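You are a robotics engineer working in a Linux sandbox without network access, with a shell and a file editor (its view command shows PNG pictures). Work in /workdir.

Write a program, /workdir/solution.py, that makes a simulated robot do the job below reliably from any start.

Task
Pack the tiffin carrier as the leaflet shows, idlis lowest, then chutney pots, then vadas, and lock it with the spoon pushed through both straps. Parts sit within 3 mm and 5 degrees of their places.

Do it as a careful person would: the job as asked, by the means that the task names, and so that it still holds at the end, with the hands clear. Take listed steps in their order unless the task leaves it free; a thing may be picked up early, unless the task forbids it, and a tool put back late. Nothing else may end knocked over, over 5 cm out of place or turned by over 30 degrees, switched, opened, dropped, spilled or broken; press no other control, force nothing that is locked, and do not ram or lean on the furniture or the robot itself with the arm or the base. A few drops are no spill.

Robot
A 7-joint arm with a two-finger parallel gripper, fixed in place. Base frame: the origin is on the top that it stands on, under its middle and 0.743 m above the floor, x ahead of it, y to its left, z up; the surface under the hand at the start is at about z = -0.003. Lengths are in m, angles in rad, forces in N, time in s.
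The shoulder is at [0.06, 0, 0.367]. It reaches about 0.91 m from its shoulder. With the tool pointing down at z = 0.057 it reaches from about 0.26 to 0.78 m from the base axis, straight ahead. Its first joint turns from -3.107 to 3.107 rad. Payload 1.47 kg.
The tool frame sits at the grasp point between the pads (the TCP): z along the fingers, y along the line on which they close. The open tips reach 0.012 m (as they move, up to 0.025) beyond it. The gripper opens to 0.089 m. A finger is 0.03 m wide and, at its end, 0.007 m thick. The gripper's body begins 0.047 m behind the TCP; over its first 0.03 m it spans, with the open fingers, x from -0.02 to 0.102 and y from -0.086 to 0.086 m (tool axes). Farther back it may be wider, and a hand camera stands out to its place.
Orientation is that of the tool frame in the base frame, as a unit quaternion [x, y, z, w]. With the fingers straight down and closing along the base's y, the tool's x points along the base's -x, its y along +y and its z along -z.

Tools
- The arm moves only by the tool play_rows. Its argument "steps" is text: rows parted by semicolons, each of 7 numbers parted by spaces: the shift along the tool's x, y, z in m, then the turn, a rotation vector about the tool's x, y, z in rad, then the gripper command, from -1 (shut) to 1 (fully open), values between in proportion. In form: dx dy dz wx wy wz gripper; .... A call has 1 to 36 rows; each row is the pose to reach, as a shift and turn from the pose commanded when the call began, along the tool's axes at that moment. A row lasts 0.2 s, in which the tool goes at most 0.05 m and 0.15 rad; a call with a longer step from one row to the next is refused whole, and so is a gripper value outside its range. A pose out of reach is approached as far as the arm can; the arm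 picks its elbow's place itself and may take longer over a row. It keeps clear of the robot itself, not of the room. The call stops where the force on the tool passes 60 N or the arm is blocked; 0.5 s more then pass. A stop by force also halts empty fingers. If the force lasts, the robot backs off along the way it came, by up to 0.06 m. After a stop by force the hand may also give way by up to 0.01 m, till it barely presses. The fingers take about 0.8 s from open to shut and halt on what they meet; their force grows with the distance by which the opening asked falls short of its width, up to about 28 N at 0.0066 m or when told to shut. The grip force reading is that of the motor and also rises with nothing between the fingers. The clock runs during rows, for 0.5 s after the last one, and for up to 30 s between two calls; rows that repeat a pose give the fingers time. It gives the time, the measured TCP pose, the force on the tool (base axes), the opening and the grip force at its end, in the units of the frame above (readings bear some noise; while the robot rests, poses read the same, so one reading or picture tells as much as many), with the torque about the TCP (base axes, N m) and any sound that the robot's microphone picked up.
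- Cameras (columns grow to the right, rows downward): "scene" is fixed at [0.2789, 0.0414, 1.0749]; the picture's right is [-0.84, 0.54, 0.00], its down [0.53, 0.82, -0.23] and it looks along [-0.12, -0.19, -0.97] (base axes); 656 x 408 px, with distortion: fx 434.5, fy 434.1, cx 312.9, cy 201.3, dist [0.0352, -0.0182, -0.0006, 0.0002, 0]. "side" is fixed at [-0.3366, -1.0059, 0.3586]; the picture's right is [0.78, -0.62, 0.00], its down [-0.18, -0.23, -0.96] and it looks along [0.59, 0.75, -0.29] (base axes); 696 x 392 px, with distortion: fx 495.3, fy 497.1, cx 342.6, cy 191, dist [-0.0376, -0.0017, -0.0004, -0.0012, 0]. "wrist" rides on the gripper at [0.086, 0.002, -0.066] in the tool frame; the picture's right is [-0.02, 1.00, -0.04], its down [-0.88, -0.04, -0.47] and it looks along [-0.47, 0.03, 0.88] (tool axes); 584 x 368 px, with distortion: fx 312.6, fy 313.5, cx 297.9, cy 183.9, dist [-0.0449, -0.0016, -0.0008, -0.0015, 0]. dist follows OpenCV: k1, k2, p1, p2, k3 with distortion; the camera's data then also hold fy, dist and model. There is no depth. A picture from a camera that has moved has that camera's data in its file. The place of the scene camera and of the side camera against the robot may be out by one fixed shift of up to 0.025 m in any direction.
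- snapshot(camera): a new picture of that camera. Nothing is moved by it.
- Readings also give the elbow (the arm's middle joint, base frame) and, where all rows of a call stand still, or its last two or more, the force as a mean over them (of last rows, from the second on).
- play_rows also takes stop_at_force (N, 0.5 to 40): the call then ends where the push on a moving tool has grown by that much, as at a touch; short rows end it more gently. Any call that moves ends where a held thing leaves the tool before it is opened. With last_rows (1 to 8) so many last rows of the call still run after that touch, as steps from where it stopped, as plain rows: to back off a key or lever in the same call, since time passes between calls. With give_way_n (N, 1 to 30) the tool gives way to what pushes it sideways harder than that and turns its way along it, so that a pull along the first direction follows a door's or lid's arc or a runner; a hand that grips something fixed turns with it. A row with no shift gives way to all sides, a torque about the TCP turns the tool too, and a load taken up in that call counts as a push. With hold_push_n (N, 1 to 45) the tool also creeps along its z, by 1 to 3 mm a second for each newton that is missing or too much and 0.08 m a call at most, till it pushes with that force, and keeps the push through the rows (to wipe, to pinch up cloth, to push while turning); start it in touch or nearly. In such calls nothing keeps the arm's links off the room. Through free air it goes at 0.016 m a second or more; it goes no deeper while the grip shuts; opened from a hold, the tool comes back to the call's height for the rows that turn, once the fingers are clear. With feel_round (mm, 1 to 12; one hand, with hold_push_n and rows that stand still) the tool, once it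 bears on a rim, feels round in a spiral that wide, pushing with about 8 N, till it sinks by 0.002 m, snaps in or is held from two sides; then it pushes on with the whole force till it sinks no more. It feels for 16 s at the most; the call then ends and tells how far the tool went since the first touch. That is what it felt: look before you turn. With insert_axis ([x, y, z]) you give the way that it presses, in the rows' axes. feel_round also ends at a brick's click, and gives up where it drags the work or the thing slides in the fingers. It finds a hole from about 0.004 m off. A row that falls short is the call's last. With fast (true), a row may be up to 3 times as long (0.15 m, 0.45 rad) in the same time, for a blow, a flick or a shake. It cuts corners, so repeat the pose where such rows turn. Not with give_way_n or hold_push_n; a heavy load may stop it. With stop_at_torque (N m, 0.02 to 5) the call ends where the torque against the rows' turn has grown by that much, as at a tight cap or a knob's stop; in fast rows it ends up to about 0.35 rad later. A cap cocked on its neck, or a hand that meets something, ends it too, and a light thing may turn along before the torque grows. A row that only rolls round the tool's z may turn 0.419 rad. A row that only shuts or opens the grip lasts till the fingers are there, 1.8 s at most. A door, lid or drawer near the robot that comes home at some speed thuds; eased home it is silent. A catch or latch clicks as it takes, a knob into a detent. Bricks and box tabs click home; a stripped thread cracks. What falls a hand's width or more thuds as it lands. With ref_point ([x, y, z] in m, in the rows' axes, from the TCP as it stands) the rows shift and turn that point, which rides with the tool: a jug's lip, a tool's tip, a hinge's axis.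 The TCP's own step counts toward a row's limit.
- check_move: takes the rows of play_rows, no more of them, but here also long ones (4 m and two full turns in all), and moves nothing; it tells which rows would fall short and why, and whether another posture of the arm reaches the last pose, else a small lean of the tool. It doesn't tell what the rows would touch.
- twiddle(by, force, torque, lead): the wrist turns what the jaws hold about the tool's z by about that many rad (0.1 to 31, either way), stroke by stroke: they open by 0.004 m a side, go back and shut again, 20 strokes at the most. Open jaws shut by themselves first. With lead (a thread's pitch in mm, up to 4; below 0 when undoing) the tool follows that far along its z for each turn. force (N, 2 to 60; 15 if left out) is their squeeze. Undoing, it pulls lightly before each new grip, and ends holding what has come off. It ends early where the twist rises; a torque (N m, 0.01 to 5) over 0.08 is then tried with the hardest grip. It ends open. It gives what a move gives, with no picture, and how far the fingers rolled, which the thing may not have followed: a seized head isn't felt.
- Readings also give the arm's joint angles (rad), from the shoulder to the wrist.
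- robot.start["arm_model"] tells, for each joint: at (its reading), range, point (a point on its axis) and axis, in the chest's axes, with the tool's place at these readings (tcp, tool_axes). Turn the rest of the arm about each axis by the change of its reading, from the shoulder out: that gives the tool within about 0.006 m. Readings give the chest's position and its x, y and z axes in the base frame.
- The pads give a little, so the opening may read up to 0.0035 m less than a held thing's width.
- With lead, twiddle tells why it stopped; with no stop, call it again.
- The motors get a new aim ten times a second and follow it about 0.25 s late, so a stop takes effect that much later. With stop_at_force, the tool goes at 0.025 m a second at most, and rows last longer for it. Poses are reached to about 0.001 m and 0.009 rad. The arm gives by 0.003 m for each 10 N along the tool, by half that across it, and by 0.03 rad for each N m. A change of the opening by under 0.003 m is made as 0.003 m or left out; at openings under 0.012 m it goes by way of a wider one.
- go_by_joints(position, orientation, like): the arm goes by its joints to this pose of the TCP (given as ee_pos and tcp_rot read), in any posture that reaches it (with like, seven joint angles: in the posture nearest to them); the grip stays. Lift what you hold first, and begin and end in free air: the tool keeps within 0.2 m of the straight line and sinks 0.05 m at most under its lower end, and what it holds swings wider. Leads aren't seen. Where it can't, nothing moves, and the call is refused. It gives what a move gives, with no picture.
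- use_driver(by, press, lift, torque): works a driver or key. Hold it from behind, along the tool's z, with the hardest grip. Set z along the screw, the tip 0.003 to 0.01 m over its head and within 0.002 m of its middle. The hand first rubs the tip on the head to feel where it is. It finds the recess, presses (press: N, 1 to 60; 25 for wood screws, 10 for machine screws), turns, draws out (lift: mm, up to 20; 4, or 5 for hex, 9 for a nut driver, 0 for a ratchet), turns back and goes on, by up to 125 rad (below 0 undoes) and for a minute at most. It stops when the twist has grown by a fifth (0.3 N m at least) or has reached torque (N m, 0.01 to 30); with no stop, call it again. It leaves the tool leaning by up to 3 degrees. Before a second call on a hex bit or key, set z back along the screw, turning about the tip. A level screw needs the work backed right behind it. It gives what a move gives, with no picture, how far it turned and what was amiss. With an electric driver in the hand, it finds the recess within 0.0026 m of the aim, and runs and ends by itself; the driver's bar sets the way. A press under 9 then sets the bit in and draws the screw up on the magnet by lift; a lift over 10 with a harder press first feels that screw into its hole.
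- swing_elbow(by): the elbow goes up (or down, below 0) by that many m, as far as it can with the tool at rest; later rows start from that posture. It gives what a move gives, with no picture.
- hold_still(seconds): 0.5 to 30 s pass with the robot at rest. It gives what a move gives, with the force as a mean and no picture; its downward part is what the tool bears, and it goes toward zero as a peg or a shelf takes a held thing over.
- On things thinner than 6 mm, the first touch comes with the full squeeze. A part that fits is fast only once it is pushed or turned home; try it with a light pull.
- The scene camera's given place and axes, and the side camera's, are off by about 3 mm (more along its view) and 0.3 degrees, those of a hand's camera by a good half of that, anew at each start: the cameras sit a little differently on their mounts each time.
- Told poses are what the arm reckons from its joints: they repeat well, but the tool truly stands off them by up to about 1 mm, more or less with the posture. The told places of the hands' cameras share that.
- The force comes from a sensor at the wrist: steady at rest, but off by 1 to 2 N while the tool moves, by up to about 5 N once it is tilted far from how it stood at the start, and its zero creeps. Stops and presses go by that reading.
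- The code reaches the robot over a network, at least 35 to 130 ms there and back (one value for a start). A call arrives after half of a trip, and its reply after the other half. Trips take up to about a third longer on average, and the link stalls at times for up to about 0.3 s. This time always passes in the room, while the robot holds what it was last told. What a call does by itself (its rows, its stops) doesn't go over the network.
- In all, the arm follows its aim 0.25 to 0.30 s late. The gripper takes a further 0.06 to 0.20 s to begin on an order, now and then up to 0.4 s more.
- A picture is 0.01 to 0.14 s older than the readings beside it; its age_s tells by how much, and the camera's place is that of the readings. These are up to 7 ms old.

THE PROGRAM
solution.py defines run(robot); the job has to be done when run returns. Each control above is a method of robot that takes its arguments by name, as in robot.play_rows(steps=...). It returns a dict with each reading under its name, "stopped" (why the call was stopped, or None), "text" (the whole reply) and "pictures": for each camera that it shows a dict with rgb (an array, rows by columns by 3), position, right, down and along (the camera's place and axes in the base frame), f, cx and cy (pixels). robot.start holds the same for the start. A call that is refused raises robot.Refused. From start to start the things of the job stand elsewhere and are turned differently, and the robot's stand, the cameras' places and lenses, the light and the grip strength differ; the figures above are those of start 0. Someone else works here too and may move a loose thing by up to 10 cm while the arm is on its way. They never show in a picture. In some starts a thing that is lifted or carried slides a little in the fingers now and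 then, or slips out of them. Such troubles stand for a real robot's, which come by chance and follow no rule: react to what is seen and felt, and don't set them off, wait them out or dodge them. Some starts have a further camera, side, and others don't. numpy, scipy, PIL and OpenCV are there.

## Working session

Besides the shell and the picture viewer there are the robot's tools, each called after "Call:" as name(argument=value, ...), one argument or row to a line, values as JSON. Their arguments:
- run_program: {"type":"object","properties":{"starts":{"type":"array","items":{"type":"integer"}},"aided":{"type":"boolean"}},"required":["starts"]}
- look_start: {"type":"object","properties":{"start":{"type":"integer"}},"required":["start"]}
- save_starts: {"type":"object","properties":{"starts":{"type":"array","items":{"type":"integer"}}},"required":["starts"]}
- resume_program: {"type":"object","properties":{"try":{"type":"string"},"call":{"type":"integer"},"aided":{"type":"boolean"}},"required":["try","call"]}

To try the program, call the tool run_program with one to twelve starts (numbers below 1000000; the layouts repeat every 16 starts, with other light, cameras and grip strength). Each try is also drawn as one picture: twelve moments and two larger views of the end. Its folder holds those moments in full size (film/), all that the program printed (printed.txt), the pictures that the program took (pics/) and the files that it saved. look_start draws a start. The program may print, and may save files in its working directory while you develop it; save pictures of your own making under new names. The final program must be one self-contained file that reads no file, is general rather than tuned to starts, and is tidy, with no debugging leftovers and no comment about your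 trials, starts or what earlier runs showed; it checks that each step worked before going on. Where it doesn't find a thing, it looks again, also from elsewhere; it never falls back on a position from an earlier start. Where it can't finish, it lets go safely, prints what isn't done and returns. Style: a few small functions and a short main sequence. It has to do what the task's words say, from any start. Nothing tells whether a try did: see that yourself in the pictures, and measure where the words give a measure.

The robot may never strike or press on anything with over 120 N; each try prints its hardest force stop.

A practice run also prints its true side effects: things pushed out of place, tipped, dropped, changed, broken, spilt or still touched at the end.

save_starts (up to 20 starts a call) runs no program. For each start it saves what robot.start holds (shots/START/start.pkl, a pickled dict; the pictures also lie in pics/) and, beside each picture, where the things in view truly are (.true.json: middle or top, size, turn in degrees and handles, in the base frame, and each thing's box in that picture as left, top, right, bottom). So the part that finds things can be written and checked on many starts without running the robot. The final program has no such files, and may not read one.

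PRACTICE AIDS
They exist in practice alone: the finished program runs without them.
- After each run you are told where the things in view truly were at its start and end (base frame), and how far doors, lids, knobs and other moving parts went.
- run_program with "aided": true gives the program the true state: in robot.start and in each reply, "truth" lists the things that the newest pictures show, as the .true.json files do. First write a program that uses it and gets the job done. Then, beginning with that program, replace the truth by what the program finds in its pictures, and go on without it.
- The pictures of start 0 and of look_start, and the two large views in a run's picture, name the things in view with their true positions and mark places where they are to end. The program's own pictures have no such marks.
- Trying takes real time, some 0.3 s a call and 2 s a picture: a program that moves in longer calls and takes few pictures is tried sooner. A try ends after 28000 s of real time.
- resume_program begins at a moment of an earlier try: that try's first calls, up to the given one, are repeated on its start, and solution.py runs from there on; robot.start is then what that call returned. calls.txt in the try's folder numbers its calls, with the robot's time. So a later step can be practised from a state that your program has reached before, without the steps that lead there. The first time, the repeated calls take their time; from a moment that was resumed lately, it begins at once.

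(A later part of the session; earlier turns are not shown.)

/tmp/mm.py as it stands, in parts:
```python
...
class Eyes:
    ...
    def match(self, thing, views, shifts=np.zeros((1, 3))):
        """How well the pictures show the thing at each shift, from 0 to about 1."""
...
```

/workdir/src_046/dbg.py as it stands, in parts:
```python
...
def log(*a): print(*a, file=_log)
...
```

```bash
cd /workdir && N=2 Z=1.3 python3 t11.py 048_start111:106,107,108,110 048_start105:100,101 2>&1 | tail -3; H=1 ./lg 048_start111 1176 1281 | grep hold | awk '{print $3,$4,$5,$9,$10,$11,$12}' | awk 'NR%3==1'; ./lg 048_start105 1041 1075 | grep -E "snap|track|SLID"
```

```text
[368.8 -513.9 192.6] [0.01, 0.19, -0.21] g30.8/28.8
[368.6 -513.7 190.3] [0.1, 0.08, -0.11] g30.8/27.1
[368.4 -513.6 188.3] [0.14, 0.0, 0.01] g30.8/28.3
[368.8 -513.9 186.1] [0.17, 0.09, -0.42] g30.8/27.6
[368.7 -513.8 184.] [0.23, -0.08, -0.21] g30.8/27.5
[368.6 -513.5 182.] [-0.01, 0.1, -0.09] g30.8/28.0
[368.4 -513.7 180.] [0.19, 0.07, -0.13] g30.8/27.5
[368.5 -513.3 177.8] [0.08, 0.1, -0.17] g30.8/27.9
[368.5 -513.2 175.6] [0.06, 0.14, -0.08] g30.8/27.6
[368.2 -512.9 173.8] [0.12, 0.19, 0.13] g30.8/27.8
[368.3 -512.8 171.7] [0.12, 0.24, -0.05] g30.8/28.3
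[368.3 -512.7 169.5] [-0.05, 0.38, -0.1] g30.8/27.6
[368.1 -512.3 167.6] [0.04, 0.3, -0.21] g30.8/27.9
[368.1 -512.3 165.7] [0.04, 0.46, -0.21] g30.8/28.1
[368.1 -512.4 163.5] [-0.12, 0.33, -0.42] g30.8/28.3
[368.1 -512.3 161.4] [-0.07, 0.3, -0.28] g30.8/27.8
[368. -512.2 158.7] [0.03, 0.2, -0.14] g30.8/27.5
[368. -512.1 156.5] [-0.08, 0.05, -0.4] g30.8/27.8
 #1048 snap s107
track spoon[355.1 79.1 1.4] y86.1 t3.0 s0.61 by [2.4 -2.4 0.] no truth was0.09 +0
 #1052 snap s108
track spoon[355.1 79.1 1.4] y86.1 t3.0 s0.57 by [0. 0. 0.] no truth was0.57 +0
 #1057 snap s109
track spoon[355.5 79.2 1.4] y86.9 t3.0 s0.47 by [-0. 0.1 0.] no truth was0.32 +0
 #1064 snap s110
track spoon[403.5 -435.9 208.3] y-49.1 t3.1 s0.51 by [-1.5 0.4 -1.8] no truth was0.42 +0
 #1069 snap s111
track frame[342.7 -364.5 -1.] y-49.2 s0.38 by [0.2 0.1 0.] ERR [-0.3 0.5 -1.] dyaw0.8 was0.36 +16
 #1074 snap s112
track spoon[403.3 -436.2 208.3] y-49.3 t3.1 s0.51 by [-1.7 0.6 -2.6] no truth was0.40 +0
SLID 0.41 no truth
```

```bash
cd /workdir && N=2 Z=1.3 python3 t11.py 048_start111:106,107,108,110 048_start105:109,112 2>&1 | tail -3
```

```text
(no output)
```

View /tmp/a.png

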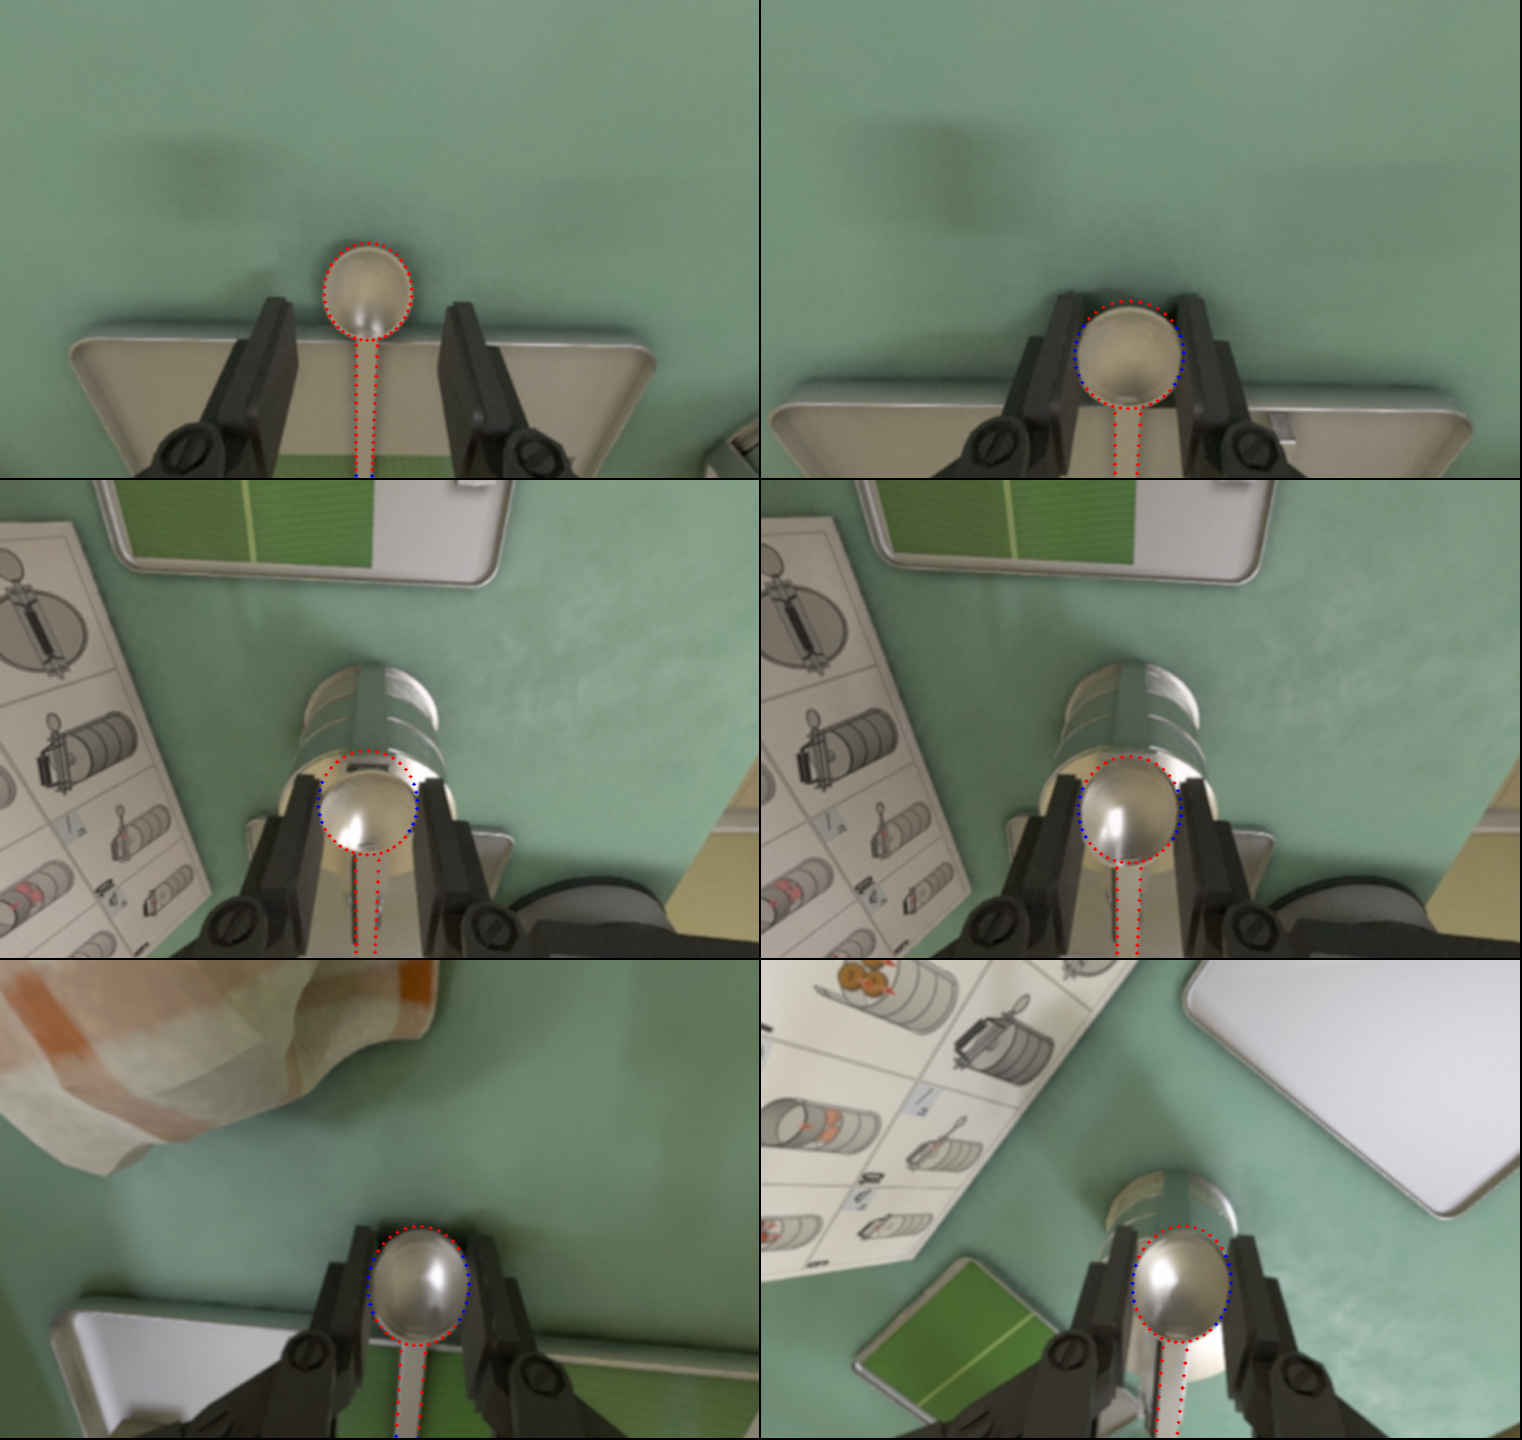

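```bash
cd /workdir && ./lg 048_start107 1075 1584 | grep -E "snap|track spoon|LOST|SLID|DROOP|PUSH 110|PUSH 0|@2 " | cut -c1-130
```

```text
 #1078 snap s101
 #1086 snap s102
track spoon[151.6 -298.2 7.7] y-87.5 s0.61 by [-1.7 -1. -0.] no truth was0.13 +0
 #1090 snap s103
track spoon[151.7 -297.7 7.7] y-87.5 s0.41 by [0.1 0.5 -0.] no truth was0.35 +0
 #1095 snap s104
LOST spoon[152.6 -299.2 7.7] y-86.8 s0.12 by [0.8 -1.5 -0.] no truth was0.10 +0
 #1103 play 15 @2 [284.2 -296.2 40.3] y87.8 l-15.2 F [0.0, 0.9, 0.5] g9.1/27.8 TOUCH14
 #1115 snap s105
track spoon[276.5 -377.6 -0.8] y-91.5 t3.0 s0.63 by [-4.5 -2.2 0.] no truth was0.08 +0
 #1119 snap s106
track spoon[276.9 -377.6 -0.8] y-91.4 t3.0 s0.59 by [0.4 -0. 0.] no truth was0.32 +0
 #1124 snap s107
track spoon[277.3 -377.8 -0.8] y-91.5 t3.0 s0.57 by [0.5 -0.2 0.] no truth was0.29 +0
 #1131 snap s108
track spoon[375.1 24.6 220.7] y-40.3 t2.7 s0.40 by [0.1 -0.1 -0.5] no truth was0.37 +0
 #1137 snap s109
 #1143 snap s110
track spoon[374.9 25.7 221.2] y-40.4 t2.6 s0.39 by [-0.3 0.2 -0.1] no truth was0.35 +0
 #1144 play 8 @2 [487.8 -70.9 245.7] y-39.8 l2.5 F [-0.3, 0.7, -0.2] g33.1/27.7 
 #1145 play 10 @2 [487.7 -71.1 198.3] y-40.3 l3.0 F [-0.5, 0.9, 0.2] g33.1/28.0 
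DROOP 5.1
PUSH 110 39.6 [-0. -0.16 -0.29]
 #1183 snap s111
 #1189 snap s112
track spoon[372.1 27.3 219.6] y-40.4 t4.3 s0.36 by [0.8 -0.8 -1.] no truth was0.30 +0
 #1195 snap s113
 #1201 snap s114
track spoon[371.3 28.3 219.7] y-40.2 t4.1 s0.42 by [0.5 -0.8 -0.9] no truth was0.26 +0
 #1202 play 8 @2 [483. -69.1 246.5] y-40.5 l4.2 F [-0.3, 1.0, 0.1] g33.1/28.2 
 #1203 play 10 @2 [483.4 -68.2 197.1] y-40.4 l4.4 F [-0.3, 0.5, 0.0] g33.1/27.8 
DROOP 4.2
PUSH 110 40.4 [0. -0.28 -0.4]
 #1243 snap s115
 #1249 snap s116
track spoon[363.7 34.1 223.4] y-40.5 t6.1 s0.31 by [-2.8 2.2 0.5] no truth was0.27 +0
 #1255 snap s117
 #1261 snap s118
track spoon[368.3 30.4 218.8] y-40.8 t6.1 s0.36 by [1.9 -2.1 -3.7] no truth was0.19 +0
SLID 0.26 no truth
 #1262 play 8 @2 [478.6 -64.3 248.] y-39.9 l6.1 F [0.0, 0.8, -0.4] g32.7/28.0 
 #1263 play 10 @2 [478.2 -65. 200.] y-40.1 l6.3 F [-0.1, 0.9, -0.4] g32.7/27.7 
DROOP 8.0
PUSH 110 0.0 [0. 0.01 -0.14]
 #1296 snap s119
 #1302 snap s120
track spoon[372.4 31.7 217.5] y-38.8 t7.9 s0.32 by [0.4 -2.1 0.2] no truth was0.12 +0
 #1308 snap s121
 #1314 snap s122
track spoon[371.9 31.1 217.9] y-39.1 t8.0 s0.35 by [0.3 -1.9 0.4] no truth was0.12 +0
 #1315 play 8 @2 [482.3 -60.8 248.8] y-38.7 l7.8 F [-0.3, 0.2, -0.2] g32.7/28.1 
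 #1316 play 10 @2 [482.8 -60. 202.1] y-38.6 l7.8 F [-0.3, 0.7, 0.0] g32.7/27.8 
DROOP -2.4
PUSH 110 42.5 [-0. -0.86 -0.65]
 #1378 snap s123
 #1384 snap s124
track spoon[364.6 33.4 218.5] y-40.0 t7.6 s0.36 by [-1.8 -1.6 0.3] no truth was0.07 +0
SLID 0.12 no truth
 #1390 snap s125
 #1396 snap s126
track spoon[365. 32.7 218.4] y-40.0 t7.6 s0.36 by [0.8 -1.1 -0.8] no truth was0.32 +0
 #1397 play 8 @2 [475.3 -62.5 247.3] y-39.7 l7.5 F [-0.2, 0.9, -0.4] g32.7/28.3 
 #1398 play 10 @2 [475.3 -61.5 200.1] y-39.6 l7.6 F [-0.4, 0.6, -0.3] g32.7/27.7 
DROOP -0.4
PUSH 110 41.7 [-0. -0.21 0.4]
 #1450 snap s127
 #1456 snap s128
track spoon[364.5 33.3 216.2] y-39.4 t7.2 s0.33 by [1.3 -1.5 -1.3] no truth was0.31 +0
 #1462 snap s129
 #1468 snap s130
track spoon[362.6 37.4 217.6] y-38.7 t7.0 s0.30 by [1.1 -0.2 0.4] no truth was0.29 +0
 #1469 play 8 @2 [471.5 -57.8 248.9] y-40.0 l7.0 F [-0.4, 0.1, -0.1] g32.7/28.1 
 #1470 play 10 @2 [472.8 -56.7 202.4] y-39.0 l7.1 F [-0.3, 0.9, -0.2] g32.7/27.9 
DROOP -9.1
PUSH 110 0.0 [0. 0.48 -0.3]
PUSH 0 20.9 [0. -0.44 0.43]
 #1561 snap s131
 #1566 play 25 @2 [277.2 -377.3 34.2] y-91.4 l-0.4 F [-0.1, 0.0, -0.1] g32.7/27.6 TOUCH22
 #1576 snap s132
 #1580 snap s133
 #1584 snap s134
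track spoon[275.3 -377.3 0.4] y-92.1 t3.3 s0.62 by [-0.3 -1.4 2.9] no truth was0.53 +0
track spoon[275.3 -377.3 0.4] y-92.1 t3.2 s0.62 by [-0.3 -1.5 3.8] no truth was0.52 +0
track spoon[275.3 -377.3 0.3] y-92.1 t3.1 s0.62 by [-0.2 -1.5 4.3] no truth was0.51 +0
```

```bash
cd /workdir && N=2 Z=1.3 python3 t11.py 048_start107:106,107,110,114,118,126 2>&1 | tail -3;  H=1 ./lg 048_start107 1145 1182 | cut -c1-110
```

```text
 #1145 play 10 @2 [487.7 -71.1 198.3] y-40.3 l3.0 F [-0.5, 0.9, 0.2] g33.1/28.0 
 #1146 hold [487.7 -71.1 198.4] y-40.3 l3.0 F [-0.43, 0.87, 0.04] g33.1/27.5 
 #1147 play 1 [487.6 -71.2 197.1] y-40.3 l3.0 F [-0.2, 1.0, 0.0] g33.1/27.6 
 #1148 hold [487.7 -71.3 197.2] y-40.3 l3.0 F [-0.24, 0.97, -0.02] g33.1/27.9 
 #1149 play 1 [487.7 -71.2 197.2] y-40.3 l3.0 F [-0.2, 0.8, -0.1] g33.1/27.9 
 #1150 hold [487.7 -71.2 197.2] y-40.3 l3.0 F [-0.25, 0.95, -0.02] g33.1/27.6 
 #1151 play 1 [486.8 -70.2 196.1] y-40.3 l3.1 F [-0.2, 0.7, 0.0] g33.1/27.8 
 #1152 hold [487. -70.3 196.2] y-40.3 l3.0 F [-0.14, 0.61, -0.01] g33.1/28.5 
 #1153 play 1 [486.8 -70.4 194.7] y-40.3 l3.1 F [-0.1, 0.5, -0.1] g33.1/27.4 
 #1154 hold [486.9 -70.4 194.8] y-40.3 l3.0 F [-0.08, 0.48, 0.23] g33.1/27.8 
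 #1155 play 1 [486.9 -70.4 194.7] y-40.3 l3.0 F [0.0, 0.5, 0.1] g33.1/28.0 
 #1156 hold [486.9 -70.4 194.7] y-40.3 l3.0 F [-0.05, 0.47, 0.2] g33.1/27.8 
 #1157 play 1 [486.7 -70.3 193.7] y-40.3 l3.0 F [0.3, 0.6, 0.5] g33.1/27.7 
 #1158 hold [486.7 -70.3 193.8] y-40.3 l3.0 F [0.29, 0.73, 0.45] g33.1/28.1 
 #1159 play 1 [486.7 -70.3 193.8] y-40.3 l3.0 F [0.4, 0.8, 0.5] g33.1/28.2 
 #1160 hold [486.7 -70.3 193.8] y-40.3 l3.0 F [0.3, 0.75, 0.47] g33.1/27.4 
 #1161 play 1 [486.8 -70.3 192.6] y-40.3 l3.0 F [0.1, 1.0, 0.5] g33.1/27.1 
 #1162 hold [486.8 -70.3 192.7] y-40.3 l3.0 F [0.13, 0.97, 0.44] g33.1/27.8 
 #1163 play 1 [486.8 -70.5 191.3] y-40.3 l3.0 F [0.1, 0.7, 0.2] g33.1/27.7 
 #1164 hold [486.8 -70.5 191.5] y-40.3 l3.0 F [0.19, 0.58, 0.28] g33.1/27.9 
 #1165 play 1 [486.8 -70.5 191.4] y-40.3 l3.0 F [0.2, 0.5, 0.2] g33.1/28.0 
 #1166 hold [486.8 -70.5 191.5] y-40.3 l3.0 F [0.18, 0.57, 0.26] g33.1/28.3 
 #1167 play 1 [486.8 -70.4 189.9] y-40.3 l3.0 F [0.2, 0.7, 0.2] g33.1/27.3 
 #1168 hold [486.8 -70.4 190.1] y-40.3 l3.0 F [0.18, 0.69, 0.14] g33.1/27.5 
DROOP 5.1
 #1169 play 1 [488.5 -71.5 195.] y-40.3 l4.3 F [0.1, 0.6, 0.2] g33.1/28.4 
 #1170 play 3 [498.8 -81.3 194.2] y-40.3 l4.5 F [-0.1, 1.0, -0.1] g33.1/27.9 
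 #1171 play 5 @3 [498.9 -80.5 169.4] y-40.3 l4.5 F [0.0, 0.9, 0.0] g33.1/28.2 
 #1172 hold [499. -80.4 169.8] y-40.3 l4.5 F [0.16, 0.81, 0.08] g33.1/27.5 
 #1173 play 26 @1.6 [491.7 -75.3 169.3] y-40.3 l4.5 F [-0.2, 0.8, 0.2] g33.1/28.1 TOUCH6
 #1174 play 21 @1.6 [491. -73.3 169.8] y-40.3 l4.5 F [0.0, 0.6, -0.4] g33.1/27.9 TOUCH3
 #1175 hold [491.1 -73.4 170.] y-40.3 l4.5 F [-0.01, 0.75, -0.21] g33.1/27.5 
PUSH 110 39.6 [-0. -0.16 -0.29]
 #1176 play 3 [498.5 -81.7 169.4] y-40.3 l4.5 F [-0.1, 0.9, 0.2] g33.1/28.3 
 #1177 play 16 [498.3 -79.9 246.1] y-40.3 l4.5 F [-0.4, 0.7, -0.1] g33.1/27.9 
 pose c0.2 114 [0.055 0. 0.34 0. 0.089]
 #1178 play 4 [498.8 -79.5 330.] y-40.3 l4.5 F [0.1, 0.9, 0.1] g33.1/27.7 
 #1179 go_b [389.5 189.4 348.6] y74.0 l-0.0 F [-0.2, 0.9, -0.2] g33.1/28.2 
 #1181 play 4 [310.8 145.1 348.1] y74.0 l-0.0 F [-0.2, 1.4, 0.3] g33.1/28.2 
 #1182 hold [311.1 145.3 348.2] y74.0 l-0.0 F [-0.11, 1.22, 0.14] g33.1/28.3 
```

View /tmp/a.png

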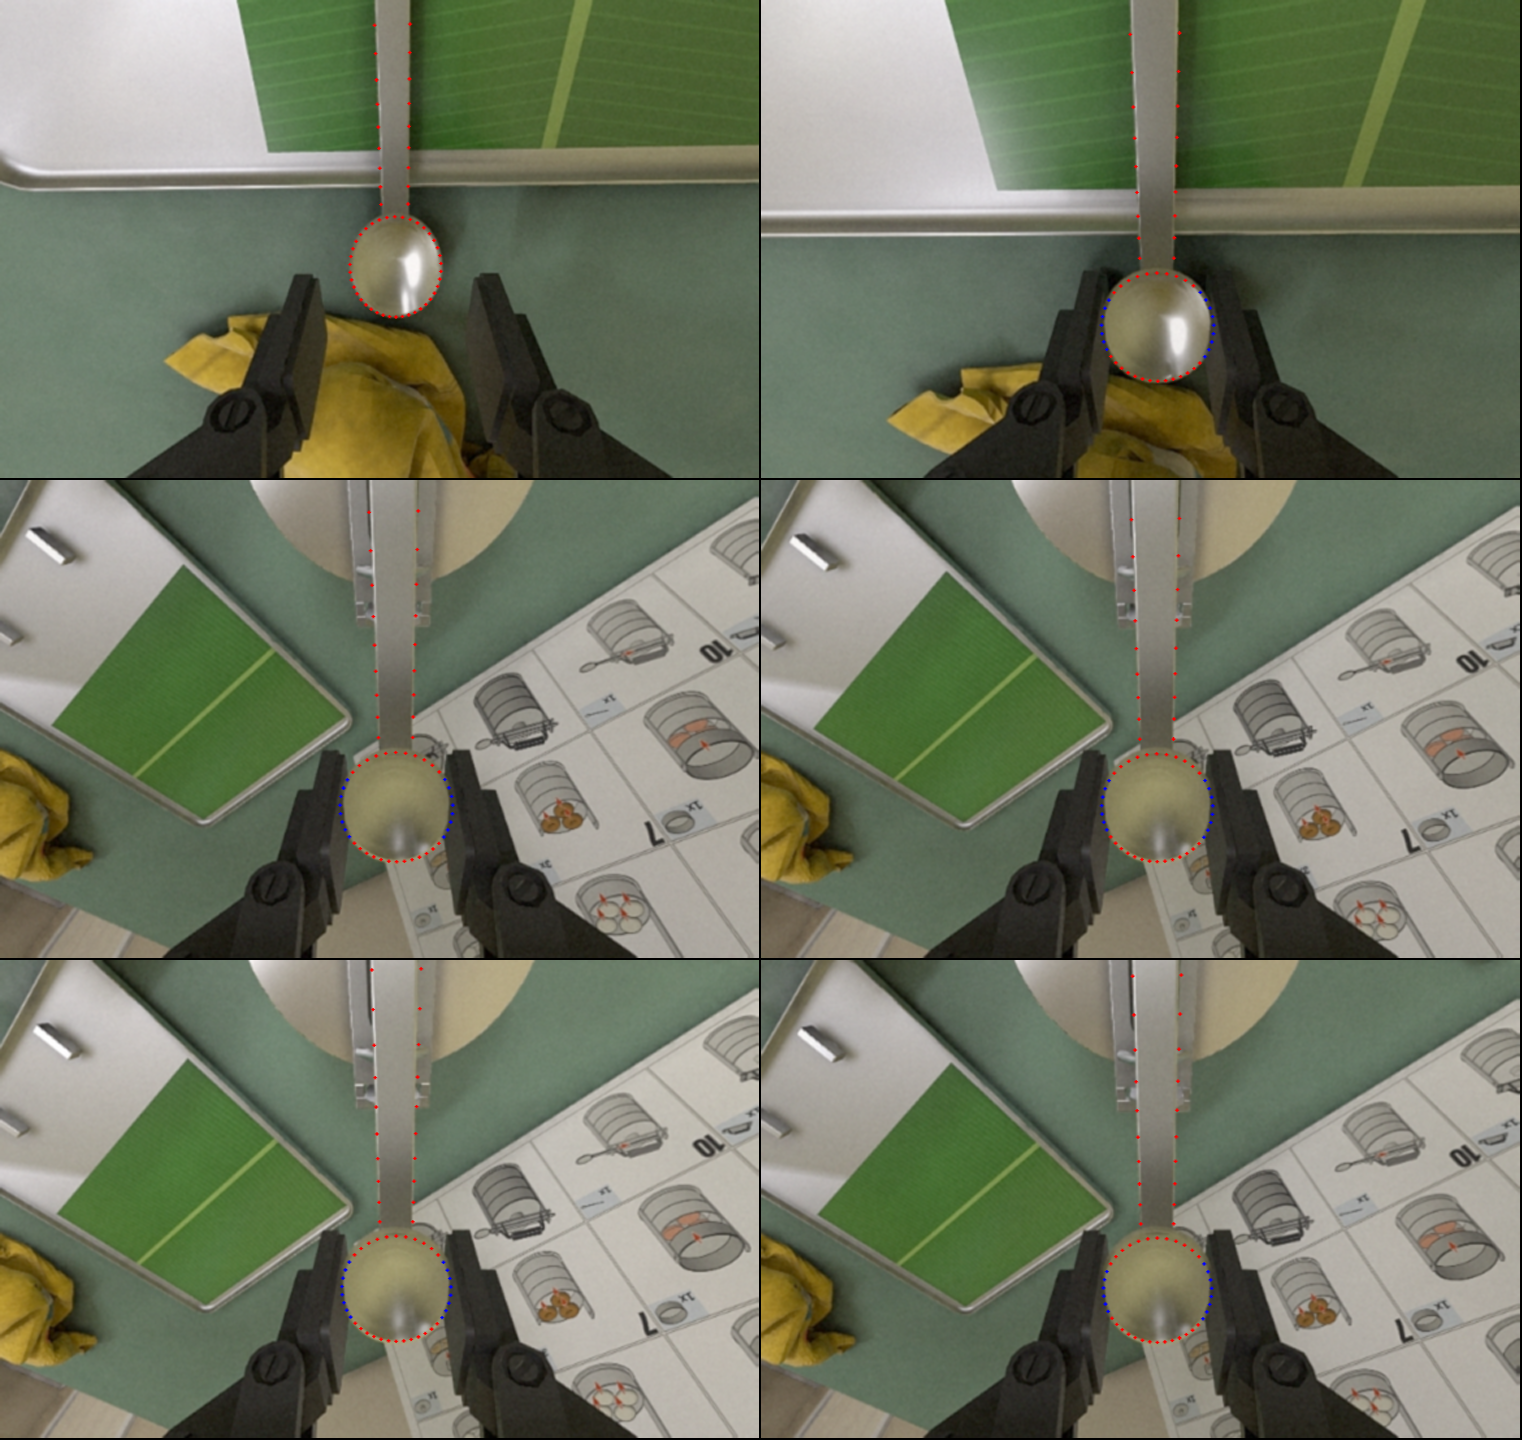

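```bash
cd /workdir && M=1 H=1 ./lg 048_start107 1145 1169 | grep hold | cut -c1-130;  M=1 H=1 ./lg 048_start107 1471 1550 | grep hold | cut -c1-130 | awk 'NR%2==1'; cat t48.py
```

```text
 #1146 hold [487.7 -71.1 198.4] y-40.3 l3.0 F [-0.43, 0.87, 0.04] M [-0.14, -0.05, 0.02] g33.1/27.5 
 #1148 hold [487.7 -71.3 197.2] y-40.3 l3.0 F [-0.24, 0.97, -0.02] M [-0.15, -0.04, 0.02] g33.1/27.9 
 #1150 hold [487.7 -71.2 197.2] y-40.3 l3.0 F [-0.25, 0.95, -0.02] M [-0.16, -0.05, 0.02] g33.1/27.6 
 #1152 hold [487. -70.3 196.2] y-40.3 l3.0 F [-0.14, 0.61, -0.01] M [-0.12, -0.03, 0.02] g33.1/28.5 
 #1154 hold [486.9 -70.4 194.8] y-40.3 l3.0 F [-0.08, 0.48, 0.23] M [-0.09, -0.01, 0.01] g33.1/27.8 
 #1156 hold [486.9 -70.4 194.7] y-40.3 l3.0 F [-0.05, 0.47, 0.2] M [-0.09, -0.02, 0.01] g33.1/27.8 
 #1158 hold [486.7 -70.3 193.8] y-40.3 l3.0 F [0.29, 0.73, 0.45] M [-0.12, 0.04, 0.02] g33.1/28.1 
 #1160 hold [486.7 -70.3 193.8] y-40.3 l3.0 F [0.3, 0.75, 0.47] M [-0.15, 0.05, 0.02] g33.1/27.4 
 #1162 hold [486.8 -70.3 192.7] y-40.3 l3.0 F [0.13, 0.97, 0.44] M [-0.16, 0.02, 0.02] g33.1/27.8 
 #1164 hold [486.8 -70.5 191.5] y-40.3 l3.0 F [0.19, 0.58, 0.28] M [-0.11, 0.03, 0.02] g33.1/27.9 
 #1166 hold [486.8 -70.5 191.5] y-40.3 l3.0 F [0.18, 0.57, 0.26] M [-0.11, 0.02, 0.02] g33.1/28.3 
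 #1168 hold [486.8 -70.4 190.1] y-40.3 l3.0 F [0.18, 0.69, 0.14] M [-0.1, 0.02, 0.01] g33.1/27.5 
 #1471 hold [472.8 -56.8 202.2] y-38.9 l7.0 F [-0.31, 0.89, -0.17] M [-0.14, -0.06, 0.03] g32.7/28.3 
 #1475 hold [472.6 -56.8 201.] y-38.9 l7.0 F [-0.06, 0.25, -0.38] M [-0.05, 0.0, 0.02] g32.7/28.4 
 #1479 hold [472.8 -56.9 200.1] y-38.9 l7.0 F [0.09, 0.46, -0.12] M [-0.09, 0.0, 0.02] g32.7/27.9 
 #1483 hold [472.9 -56.6 197.5] y-38.9 l7.0 F [-0.04, 0.64, -0.07] M [-0.1, -0.02, 0.02] g32.7/28.3 
 #1487 hold [472.8 -56.8 196.5] y-38.9 l7.0 F [-0.27, 0.83, -0.12] M [-0.13, -0.05, 0.02] g32.7/27.9 
 #1491 hold [472.8 -56.6 195.2] y-38.9 l7.0 F [0.12, 0.47, -0.11] M [-0.07, 0.01, 0.02] g32.7/28.2 
 #1495 hold [472.6 -56.9 193.9] y-38.9 l7.0 F [-0.09, 0.61, -0.39] M [-0.09, -0.02, 0.02] g32.7/28.0 
 #1499 hold [472.6 -56.7 192.8] y-38.9 l7.0 F [-0.12, 0.73, -0.62] M [-0.14, 0.0, 0.02] g32.7/27.8 
 #1503 hold [472.9 -56.8 190.4] y-38.9 l7.0 F [0.08, 0.62, -0.45] M [-0.1, 0.0, 0.02] g32.7/27.8 
 #1507 hold [472.8 -56.9 189.3] y-38.9 l7.0 F [-0.14, 0.4, -0.16] M [-0.07, -0.02, 0.02] g32.7/28.2 
 #1511 hold [472.9 -56.7 188.] y-38.9 l7.0 F [-0.04, 0.35, -0.08] M [-0.06, -0.03, 0.02] g32.7/27.3 
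 #1515 hold [472.9 -56.9 186.8] y-38.9 l7.0 F [-0.08, 0.77, -0.36] M [-0.12, -0.01, 0.01] g32.7/27.8 
 #1519 hold [472.7 -56.7 185.8] y-38.9 l7.0 F [-0.19, 0.45, -0.02] M [-0.09, -0.03, 0.02] g32.7/27.7 
 #1523 hold [473.1 -56.8 184.6] y-38.9 l7.0 F [-0.21, 0.45, -0.09] M [-0.1, -0.05, 0.01] g32.7/28.2 
 #1527 hold [473. -57. 182.1] y-38.9 l7.0 F [-0.03, 0.67, -0.64] M [-0.12, -0.01, 0.02] g32.7/27.6 
 #1531 hold [473. -56.9 180.9] y-38.9 l7.0 F [-0.2, 0.41, -0.14] M [-0.06, -0.03, 0.02] g32.7/27.3 
 #1537 hold [479.8 -67.2 173.6] y-39.4 l4.3 F [-0.21, 0.9, -0.11] M [-0.15, -0.03, 0.02] g32.7/28.1 
 #1542 hold [419.5 -15.1 173.5] y-38.8 l4.3 F [-0.16, 0.7, -0.03] M [-0.11, -0.04, -0.01] g32.7/28.0 
 #1546 hold [388. 10.7 174.] y-38.8 l4.3 F [-0.08, 0.13, -0.13] M [-0.03, -0.02, 0.01] g32.7/28.2 
 #1550 hold [376.5 18. 173.7] y-39.3 l4.3 F [-0.13, 0.54, 0.11] M [-0.08, -0.07, 0.0] g32.7/27.7 
import re,sys,glob,numpy as np
for f in sorted(glob.glob('runs/%s_start*/log.txt'%sys.argv[1])):
    seq=[];g=None
    for l in open(f):
        m=re.match(r'   #(\d+) (hold|play).*?t\d+ \[\s*(\S+)\s+(\S+)\s+(\S+?)\s*\] .*F \[(\S+), (\S+), (\S+)\] M \[(\S+), (\S+), (\S+)\] g(\S+)/',l)
        if m:
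            if m[2]=='play' and 'stop_at' in l: seq=[]
            if m[2]=='hold' and (not seq or abs(seq[-1][0]-float(m[5]))>.3): seq.append((float(m[5]),float(m[8]),m[12],m[1]))
        if l.startswith('DROOP'):
            print(f[5:8]+f[14:16],l.split()[1],' '.join('%d'%round(10*(F-seq[0][1])) for z,F,*_ in seq))
```

```bash
cd /workdir && cat > t55.py <<'E'
import re,sys,glob,numpy as np
np.set_printoptions(precision=3,suppress=True,linewidth=200)
def seqs(run):
  for f in sorted(glob.glob('runs/%s_start*/log.txt'%run)):
    seq=[];on=False
    for l in open(f):
        if l.startswith('PLAN spoon'): on=True
        m=re.match(r'   #(\d+) (hold|play) (\d*).*?t\d+ \[\s*(\S+)\s+(\S+)\s+(\S+?)\s*\] y(\S+) l(\S+) .*F \[(\S+), (\S+), (\S+)\] M \[(\S+), (\S+), (\S+)\] g(\S+)/',l)
        if m and on:
            if m[2]=='play' and (int(m[3])>1):
                if len(seq)>16: yield f[5:8]+f[14:17].strip('/'),np.array(seq)
                seq=[]
            else: seq.append([m[2]=='hold']+[float(m[i]) for i in range(4,15)])
        if l.startswith('DROOP'):
            if len(seq)>6: yield f[5:8]+f[14:17].strip('/'),np.array(seq)
            seq=[]
if __name__=='__main__':
  for name,s in seqs(sys.argv[1]):
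    out=name+' n%d'%len(s)
    for h in (0,1):
        q=s[s[:,0]==h][:-4]
        if len(q)<8: continue
        F=q[:,6:9]-q[:,6:9].mean(0); M=q[:,9:12]-q[:,9:12].mean(0)
        x=np.r_[-F[:,1],F[:,0]]; y=np.r_[M[:,0],M[:,1]]; k=x@y/(x@x)
        r=y-.14*x
        out+='  h%d k%.3f sF%s res%.4f ac%.2f'%(h,k,F.std(0),r.std(),np.corrcoef(r[1:],r[:-1])[0,1])
    print(out)
E
python3 t55.py 048
```

```text
048101 n51  h0 k0.108 sF[0.065 0.05  0.059] res0.0056 ac0.08  h1 k0.148 sF[0.044 0.04  0.049] res0.0073 ac-0.09
048101 n103  h0 k0.044 sF[0.109 0.084 0.147] res0.0234 ac0.54  h1 k0.023 sF[0.11  0.06  0.127] res0.0225 ac0.80
048101 n11
048101 n19
048101 n85  h0 k0.020 sF[0.284 0.138 0.106] res0.0307 ac0.55  h1 k0.005 sF[0.286 0.123 0.093] res0.0329 ac0.45
048101 n51  h0 k0.167 sF[0.068 0.072 0.146] res0.0173 ac0.59  h1 k0.214 sF[0.06  0.067 0.128] res0.0150 ac0.69
048103 n33  h0 k0.137 sF[0.041 0.069 0.135] res0.0073 ac0.04  h1 k0.107 sF[0.045 0.039 0.071] res0.0152 ac0.08
048104 n49  h0 k0.159 sF[0.099 0.067 0.149] res0.0190 ac0.54  h1 k0.165 sF[0.07  0.06  0.118] res0.0169 ac0.57
048105 n67  h0 k0.104 sF[0.204 0.185 0.275] res0.0272 ac0.86  h1 k0.121 sF[0.196 0.173 0.234] res0.0220 ac0.81
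048107 n23  h1 k0.140 sF[0.24  0.184 0.192] res0.0092 ac-0.28
048107 n25  h0 k0.155 sF[0.19  0.257 0.15 ] res0.0101 ac0.15  h1 k0.153 sF[0.194 0.238 0.14 ] res0.0110 ac0.19
048107 n15
048107 n47  h0 k0.143 sF[0.153 0.188 0.132] res0.0078 ac0.21  h1 k0.136 sF[0.145 0.206 0.11 ] res0.0105 ac-0.02
048107 n37  h0 k0.141 sF[0.216 0.244 0.112] res0.0063 ac0.12  h1 k0.135 sF[0.164 0.237 0.132] res0.0075 ac0.10
048107 n63  h0 k0.144 sF[0.125 0.182 0.198] res0.0067 ac0.30  h1 k0.144 sF[0.122 0.17  0.194] res0.0099 ac-0.25
048107 n51  h0 k0.148 sF[0.275 0.225 0.189] res0.0069 ac0.04  h1 k0.152 sF[0.278 0.236 0.174] res0.0105 ac0.00
048107 n17
048109 n43  h0 k0.116 sF[0.102 0.152 0.089] res0.0091 ac-0.10  h1 k0.116 sF[0.07  0.117 0.05 ] res0.0081 ac-0.27
048110 n35  h0 k0.160 sF[0.118 0.08  0.1  ] res0.0065 ac0.43  h1 k0.165 sF[0.068 0.062 0.058] res0.0196 ac0.18
048111 n103  h0 k0.132 sF[0.141 0.123 0.177] res0.0151 ac-0.04  h1 k0.133 sF[0.105 0.124 0.139] res0.0144 ac0.02
048111 n103  h0 k0.133 sF[0.126 0.142 0.085] res0.0072 ac0.32  h1 k0.151 sF[0.111 0.126 0.068] res0.0103 ac-0.09
048111 n103  h0 k0.136 sF[0.152 0.172 0.131] res0.0066 ac0.26  h1 k0.152 sF[0.135 0.143 0.116] res0.0096 ac0.14
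048111 n103  h0 k0.133 sF[0.121 0.147 0.169] res0.0106 ac0.12  h1 k0.146 sF[0.089 0.122 0.134] res0.0139 ac0.15
048111 n101  h0 k0.153 sF[0.098 0.116 0.096] res0.0076 ac0.30  h1 k0.145 sF[0.078 0.095 0.087] res0.0099 ac-0.03
048111 n27  h0 k0.117 sF[0.047 0.099 0.087] res0.0071 ac0.14  h1 k0.146 sF[0.071 0.043 0.045] res0.0098 ac-0.01
04896 n41  h0 k0.135 sF[0.145 0.169 0.19 ] res0.0057 ac0.00  h1 k0.164 sF[0.083 0.143 0.171] res0.0109 ac-0.21
04897 n49  h0 k0.145 sF[0.095 0.149 0.124] res0.0057 ac0.14  h1 k0.143 sF[0.076 0.079 0.064] res0.0141 ac-0.23
04898 n75  h0 k0.103 sF[0.381 0.45  0.299] res0.0472 ac0.82  h1 k0.106 sF[0.36  0.432 0.289] res0.0442 ac0.85
04898 n23  h1 k0.150 sF[0.17  0.142 0.139] res0.0070 ac-0.26
```

```bash
cd /workdir && cat > t56.py <<'E'
from t55 import *
for name,s in seqs(sys.argv[1]):
    q=s[s[:,0]==0]; y,l=np.radians(q[0,4:6]); u=np.array([np.cos(y),np.sin(y),0]); z=-np.cos(l)*np.array([0,0,1])-np.sin(l)*u
    T=(q[:,9:12]+.14*np.cross(z,q[:,6:9]))@[-u[1],u[0],0]
    print(name[3:],'z%.0f..%.0f'%(q[0,3],q[-1,3]),'%.2f'%T[0],' '.join('%d'%round(100*(t-T[:3].mean())) for t in T))
E
python3 t56.py 048
```

```text
101 z215..197 0.02 1 0 -1 0 0 0 1 0 0 0 0 0 0 0 0 0 1 1 0 0 0 1 0 1 12
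101 z220..185 0.17 0 -1 1 0 -3 0 -1 -6 0 -1 -5 -4 1 -4 -1 0 -3 -2 -1 -5 -4 -2 -10 -4 -9 -5 -6 -7 -6 -4 -8 -6 -4 -8 -6 -9 -8 -6 -9 -7 -6 -10 -8 -7 -10 -7 -10 -9 -8 -9 -8
101 z232..228 0.05 -2 -2 4 -2 18
101 z240..235 -0.00 -1 1 0 1 0 0 -6 -10 -30
101 z225..195 0.00 0 -1 0 -1 -1 0 0 0 1 1 0 0 1 0 0 -1 0 0 0 0 0 0 0 0 0 0 0 0 0 0 -1 0 0 -14 -20 -5 6 4 5 5 5 7
101 z225..208 -0.00 0 1 -1 1 1 2 1 2 2 0 0 -1 1 1 1 0 1 10 8 6 6 8 6 8 7
103 z190..180 0.04 0 0 -1 0 0 -2 -1 -1 -2 -2 0 -1 0 0 0 -11
104 z184..169 0.01 0 0 0 0 1 0 0 0 0 1 0 0 -1 -1 -1 -1 4 2 10 6 10 11 12 10
105 z191..168 0.01 0 1 -1 -1 0 0 0 0 1 0 0 1 0 0 0 0 -1 -1 -1 -3 -8 -6 -7 -7 -6 -7 -7 -7 -7 -6 -6 -6 -9
107 z197..190 -0.01 0 0 0 1 0 0 0 1 2 1 1
107 z197..190 -0.03 -2 0 2 1 1 -2 0 0 0 0 0 -1
107 z200..196 -0.02 0 0 0 1 -1 -1 -1
107 z202..186 -0.02 0 -1 0 1 0 0 -1 0 0 -1 0 -1 0 1 0 0 -1 -1 0 -1 -1 0 -1
107 z199..188 -0.02 0 0 0 -1 0 0 0 0 0 -1 1 2 0 0 1 1 1 1
107 z201..180 -0.03 0 1 0 -2 -1 -1 0 -1 -1 1 0 0 0 0 -1 1 0 1 1 0 -1 1 -1 0 0 -1 0 1 1 1 12
107 z202..186 0.01 0 1 0 0 0 0 1 0 1 0 -1 -1 1 -1 1 0 0 0 0 0 0 0 0 -4 -22
107 z182..181 -0.00 2 1 -3 -3 -5 -10 -9 -9
109 z193..178 -0.00 1 0 -1 0 1 1 1 1 0 1 0 0 0 0 2 0 0 0 -2 -2 -10
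110 z185..174 -0.03 -1 0 1 1 0 0 -1 -2 -1 0 -1 -1 -1 0 -2 0 11
111 z191..156 -0.07 1 0 -1 2 9 -1 -1 -1 4 -1 2 -2 -1 0 -3 -1 1 0 -1 0 -1 0 1 -1 -1 -1 -1 0 2 -2 2 3 -2 -1 0 2 -1 -2 1 4 -1 1 0 0 4 0 -1 -3 2 0 1
111 z192..157 0.01 0 0 0 -1 0 1 0 0 0 1 0 -1 0 0 0 1 1 1 0 1 0 1 0 0 0 2 1 2 1 1 0 0 0 0 0 1 1 0 2 1 0 1 2 1 0 1 0 0 -8 -12 -9
111 z192..157 0.03 0 -1 1 0 1 0 0 1 -1 0 1 0 0 0 0 -1 1 -1 -1 0 0 0 0 1 1 1 0 1 1 0 0 0 1 -1 0 0 1 1 0 0 1 1 1 -1 -1 1 0 1 -3 -3 -8
111 z191..157 0.03 1 -1 0 -1 0 0 0 1 -1 -1 -1 -1 0 -2 -2 -2 -2 -2 -1 -1 0 -1 -2 -1 -1 1 0 0 -2 -2 0 -1 0 -2 0 -1 -1 -1 -1 -1 -1 -1 0 -1 -6 -1 -7 -6 -12 -11 -10
111 z191..157 0.01 0 0 1 2 1 0 -1 1 1 1 0 0 -1 0 0 1 1 1 1 1 -1 0 1 -1 -1 -1 0 0 1 1 2 -1 -1 1 0 -1 0 -1 -1 -1 -1 -1 -1 1 0 0 -1 0 -5 -10
111 z190..181 0.01 0 -1 0 0 1 1 1 1 2 1 -4 -2 -8
96 z211..197 0.04 0 -1 1 0 1 1 0 0 1 0 0 1 1 -1 0 0 0 -1 -14 -18
97 z185..169 -0.01 0 0 0 -1 -1 -1 -1 0 0 0 0 0 0 0 -1 0 0 0 0 -1 1 -3 -4 -12
98 z212..187 0.03 1 0 -1 0 0 0 -1 0 -1 1 1 1 -1 -1 0 1 0 0 -1 -2 0 0 -1 -1 -6 -4 -11 -4 -5 -13 -11 -12 -13 -13 -11 -6 -8
98 z213..206 0.01 0 0 0 0 0 1 0 1 -1 -1 -19
```

```bash
cd /workdir && M=1 H=1 ./lg 048_start101 1252 1520 | grep -E -A1 "@1.6|PUSH 0|snap" | grep -v "^--" | cut -c1-135
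```

```text
 #1259 snap s115
track spoon[94.7 -298.1 -0.3] y-165.6 t3.0 s0.52 by [-4.9 -1.2 0.] no truth was0.22 +0
 #1263 snap s116
track spoon[95. -298.2 -0.3] y-165.6 t3.0 s0.50 by [0.3 -0. 0.] no truth was0.46 +0
 #1268 snap s117
track spoon[94.2 -299.1 -0.3] y-165.1 t3.0 s0.38 by [-0.8 -0.9 -0.] no truth was0.32 +0
 #1275 snap s118
track spoon[361.1 71.2 228.9] y29.5 t3.4 s0.43 by [0.1 -0.2 -2.4] no truth was0.17 +0
 #1281 snap s119
track frame[264.2 16.7 -3.1] y29.0 s0.27 by [-0. -0.3 -0.] ERR [0.2 -1.3 -0.1] dyaw0.0 was0.27 +16
 #1287 snap s120
track spoon[360.8 70.9 228.6] y29.4 t3.6 s0.40 by [-0.2 0.2 -2.7] no truth was0.13 +0
 #1345 play 27 @1.6 [464.6 126.4 184.7] y28.7 l2.8 F [0.2, -0.6, -0.3] M [0.09, 0.05, 0.0] g35.3/27.9 
 #1346 hold [464.6 126.5 184.6] y28.7 l2.8 F [0.29, -0.62, -0.32] M [0.1, 0.06, 0.0] g35.3/28.0 
 #1347 play 17 @1.6 [436.2 111.7 185.1] y28.7 l2.8 F [0.4, -0.7, -0.4] M [0.1, 0.07, 0.0] g34.7/28.3 
 #1348 hold [436.4 111.7 185.] y28.7 l2.8 F [0.36, -0.64, -0.29] M [0.1, 0.07, 0.0] g34.7/27.7 
 #1349 play 14 @1.6 [413.3 97.4 185.6] y28.7 l2.8 F [0.4, -0.7, -0.2] M [0.11, 0.07, 0.0] g34.7/27.8 
 #1350 hold [413.4 97.6 185.7] y28.7 l2.8 F [0.4, -0.65, -0.24] M [0.08, 0.07, 0.0] g34.7/28.3 
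 #1351 play 9 @1.6 [398.7 90.3 185.] y28.7 l2.9 F [0.5, -0.5, -0.1] M [0.06, 0.11, 0.0] g34.7/28.0 
 #1352 hold [398.6 90.4 184.8] y28.7 l2.9 F [0.44, -0.56, 0.01] M [0.05, 0.14, 0.01] g34.7/28.6 
 #1353 play 5 @1.6 [391.2 86.8 185.8] y28.7 l2.5 F [0.4, -0.5, 0.1] M [0.03, 0.16, 0.0] g34.7/28.0 
 #1354 hold [391.2 86.8 185.7] y28.7 l2.5 F [0.36, -0.66, 0.01] M [0.05, 0.13, 0.01] g34.7/28.0 
 #1355 play 4 @1.6 [385.5 82.5 184.6] y28.7 l2.5 F [0.4, -0.6, 0.3] M [0.05, 0.15, 0.0] g34.7/27.6 
 #1356 hold [385.4 82.5 184.6] y28.7 l2.5 F [0.39, -0.59, 0.28] M [0.02, 0.16, 0.0] g34.7/27.5 
 #1357 play 14 @1.6 [371.5 75.1 185.6] y28.7 l2.6 F [0.3, -0.6, 0.1] M [0.04, 0.14, 0.01] g34.7/27.9 TOUCH10
 #1358 play 6 @1.6 [371.2 74.9 185.6] y28.7 l2.3 F [0.2, -0.7, 0.2] M [0.04, 0.12, 0.0] g34.7/28.2 TOUCH2
 #1359 hold [371. 74.9 185.5] y28.7 l2.2 F [0.28, -0.66, 0.2] M [0.03, 0.15, 0.0] g34.7/27.6 
PUSH 0 11.4 [-0. -0.11 0.39]
 #1360 play 32 [511.4 152.4 188.8] y28.7 l1.8 F [0.3, -0.6, -0.2] M [0.09, 0.05, 0.01] g34.7/27.9 
 #1367 snap s121
track frame[260. 14.3 -3.1] y28.8 s0.27 by [-4.3 -2.4 -0.] ERR [-0. -1.7 -0.1] dyaw-0.2 was0.14 +16
 #1373 snap s122
track spoon[358.3 70. 223.4] y25.4 t1.9 s0.27 by [1.8 1.2 -0.8] no truth was0.00 +0
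 #1379 snap s123
track frame[260.9 14.3 -3.1] y29.0 s0.24 by [0.9 -0. -0.] ERR [-0.1 -1.7 -0.1] dyaw-0.0 was0.19 +16
 #1385 snap s124
track spoon[359.2 70. 223.3] y27.5 t1.8 s0.24 by [0.5 -0. -1.4] no truth was0.08 +0
 #1498 snap s125
track frame[260.6 14.5 -3.1] y28.9 s0.26 by [-0.3 0.2 -0.] ERR [-0.4 -1.5 -0.1] dyaw-0.1 was0.24 +16
 #1504 snap s126
LOST spoon[358. 70.4 223.7] y29.2 t1.8 s0.13 by [-2.1 0.1 1.6] no truth was0.08 +0
 #1510 snap s127
track frame[255.3 20.2 -3.1] y25.2 s0.24 by [-5.3 5.7 -0.] ERR [-0.7 -0.8 -0.1] dyaw-0.8 was0.05 +16
 #1516 snap s128
LOST spoon[359.5 70.8 218.6] y25.4 t1.7 s0.13 by [0.9 1.4 -3.5] no truth was0.05 +0
```

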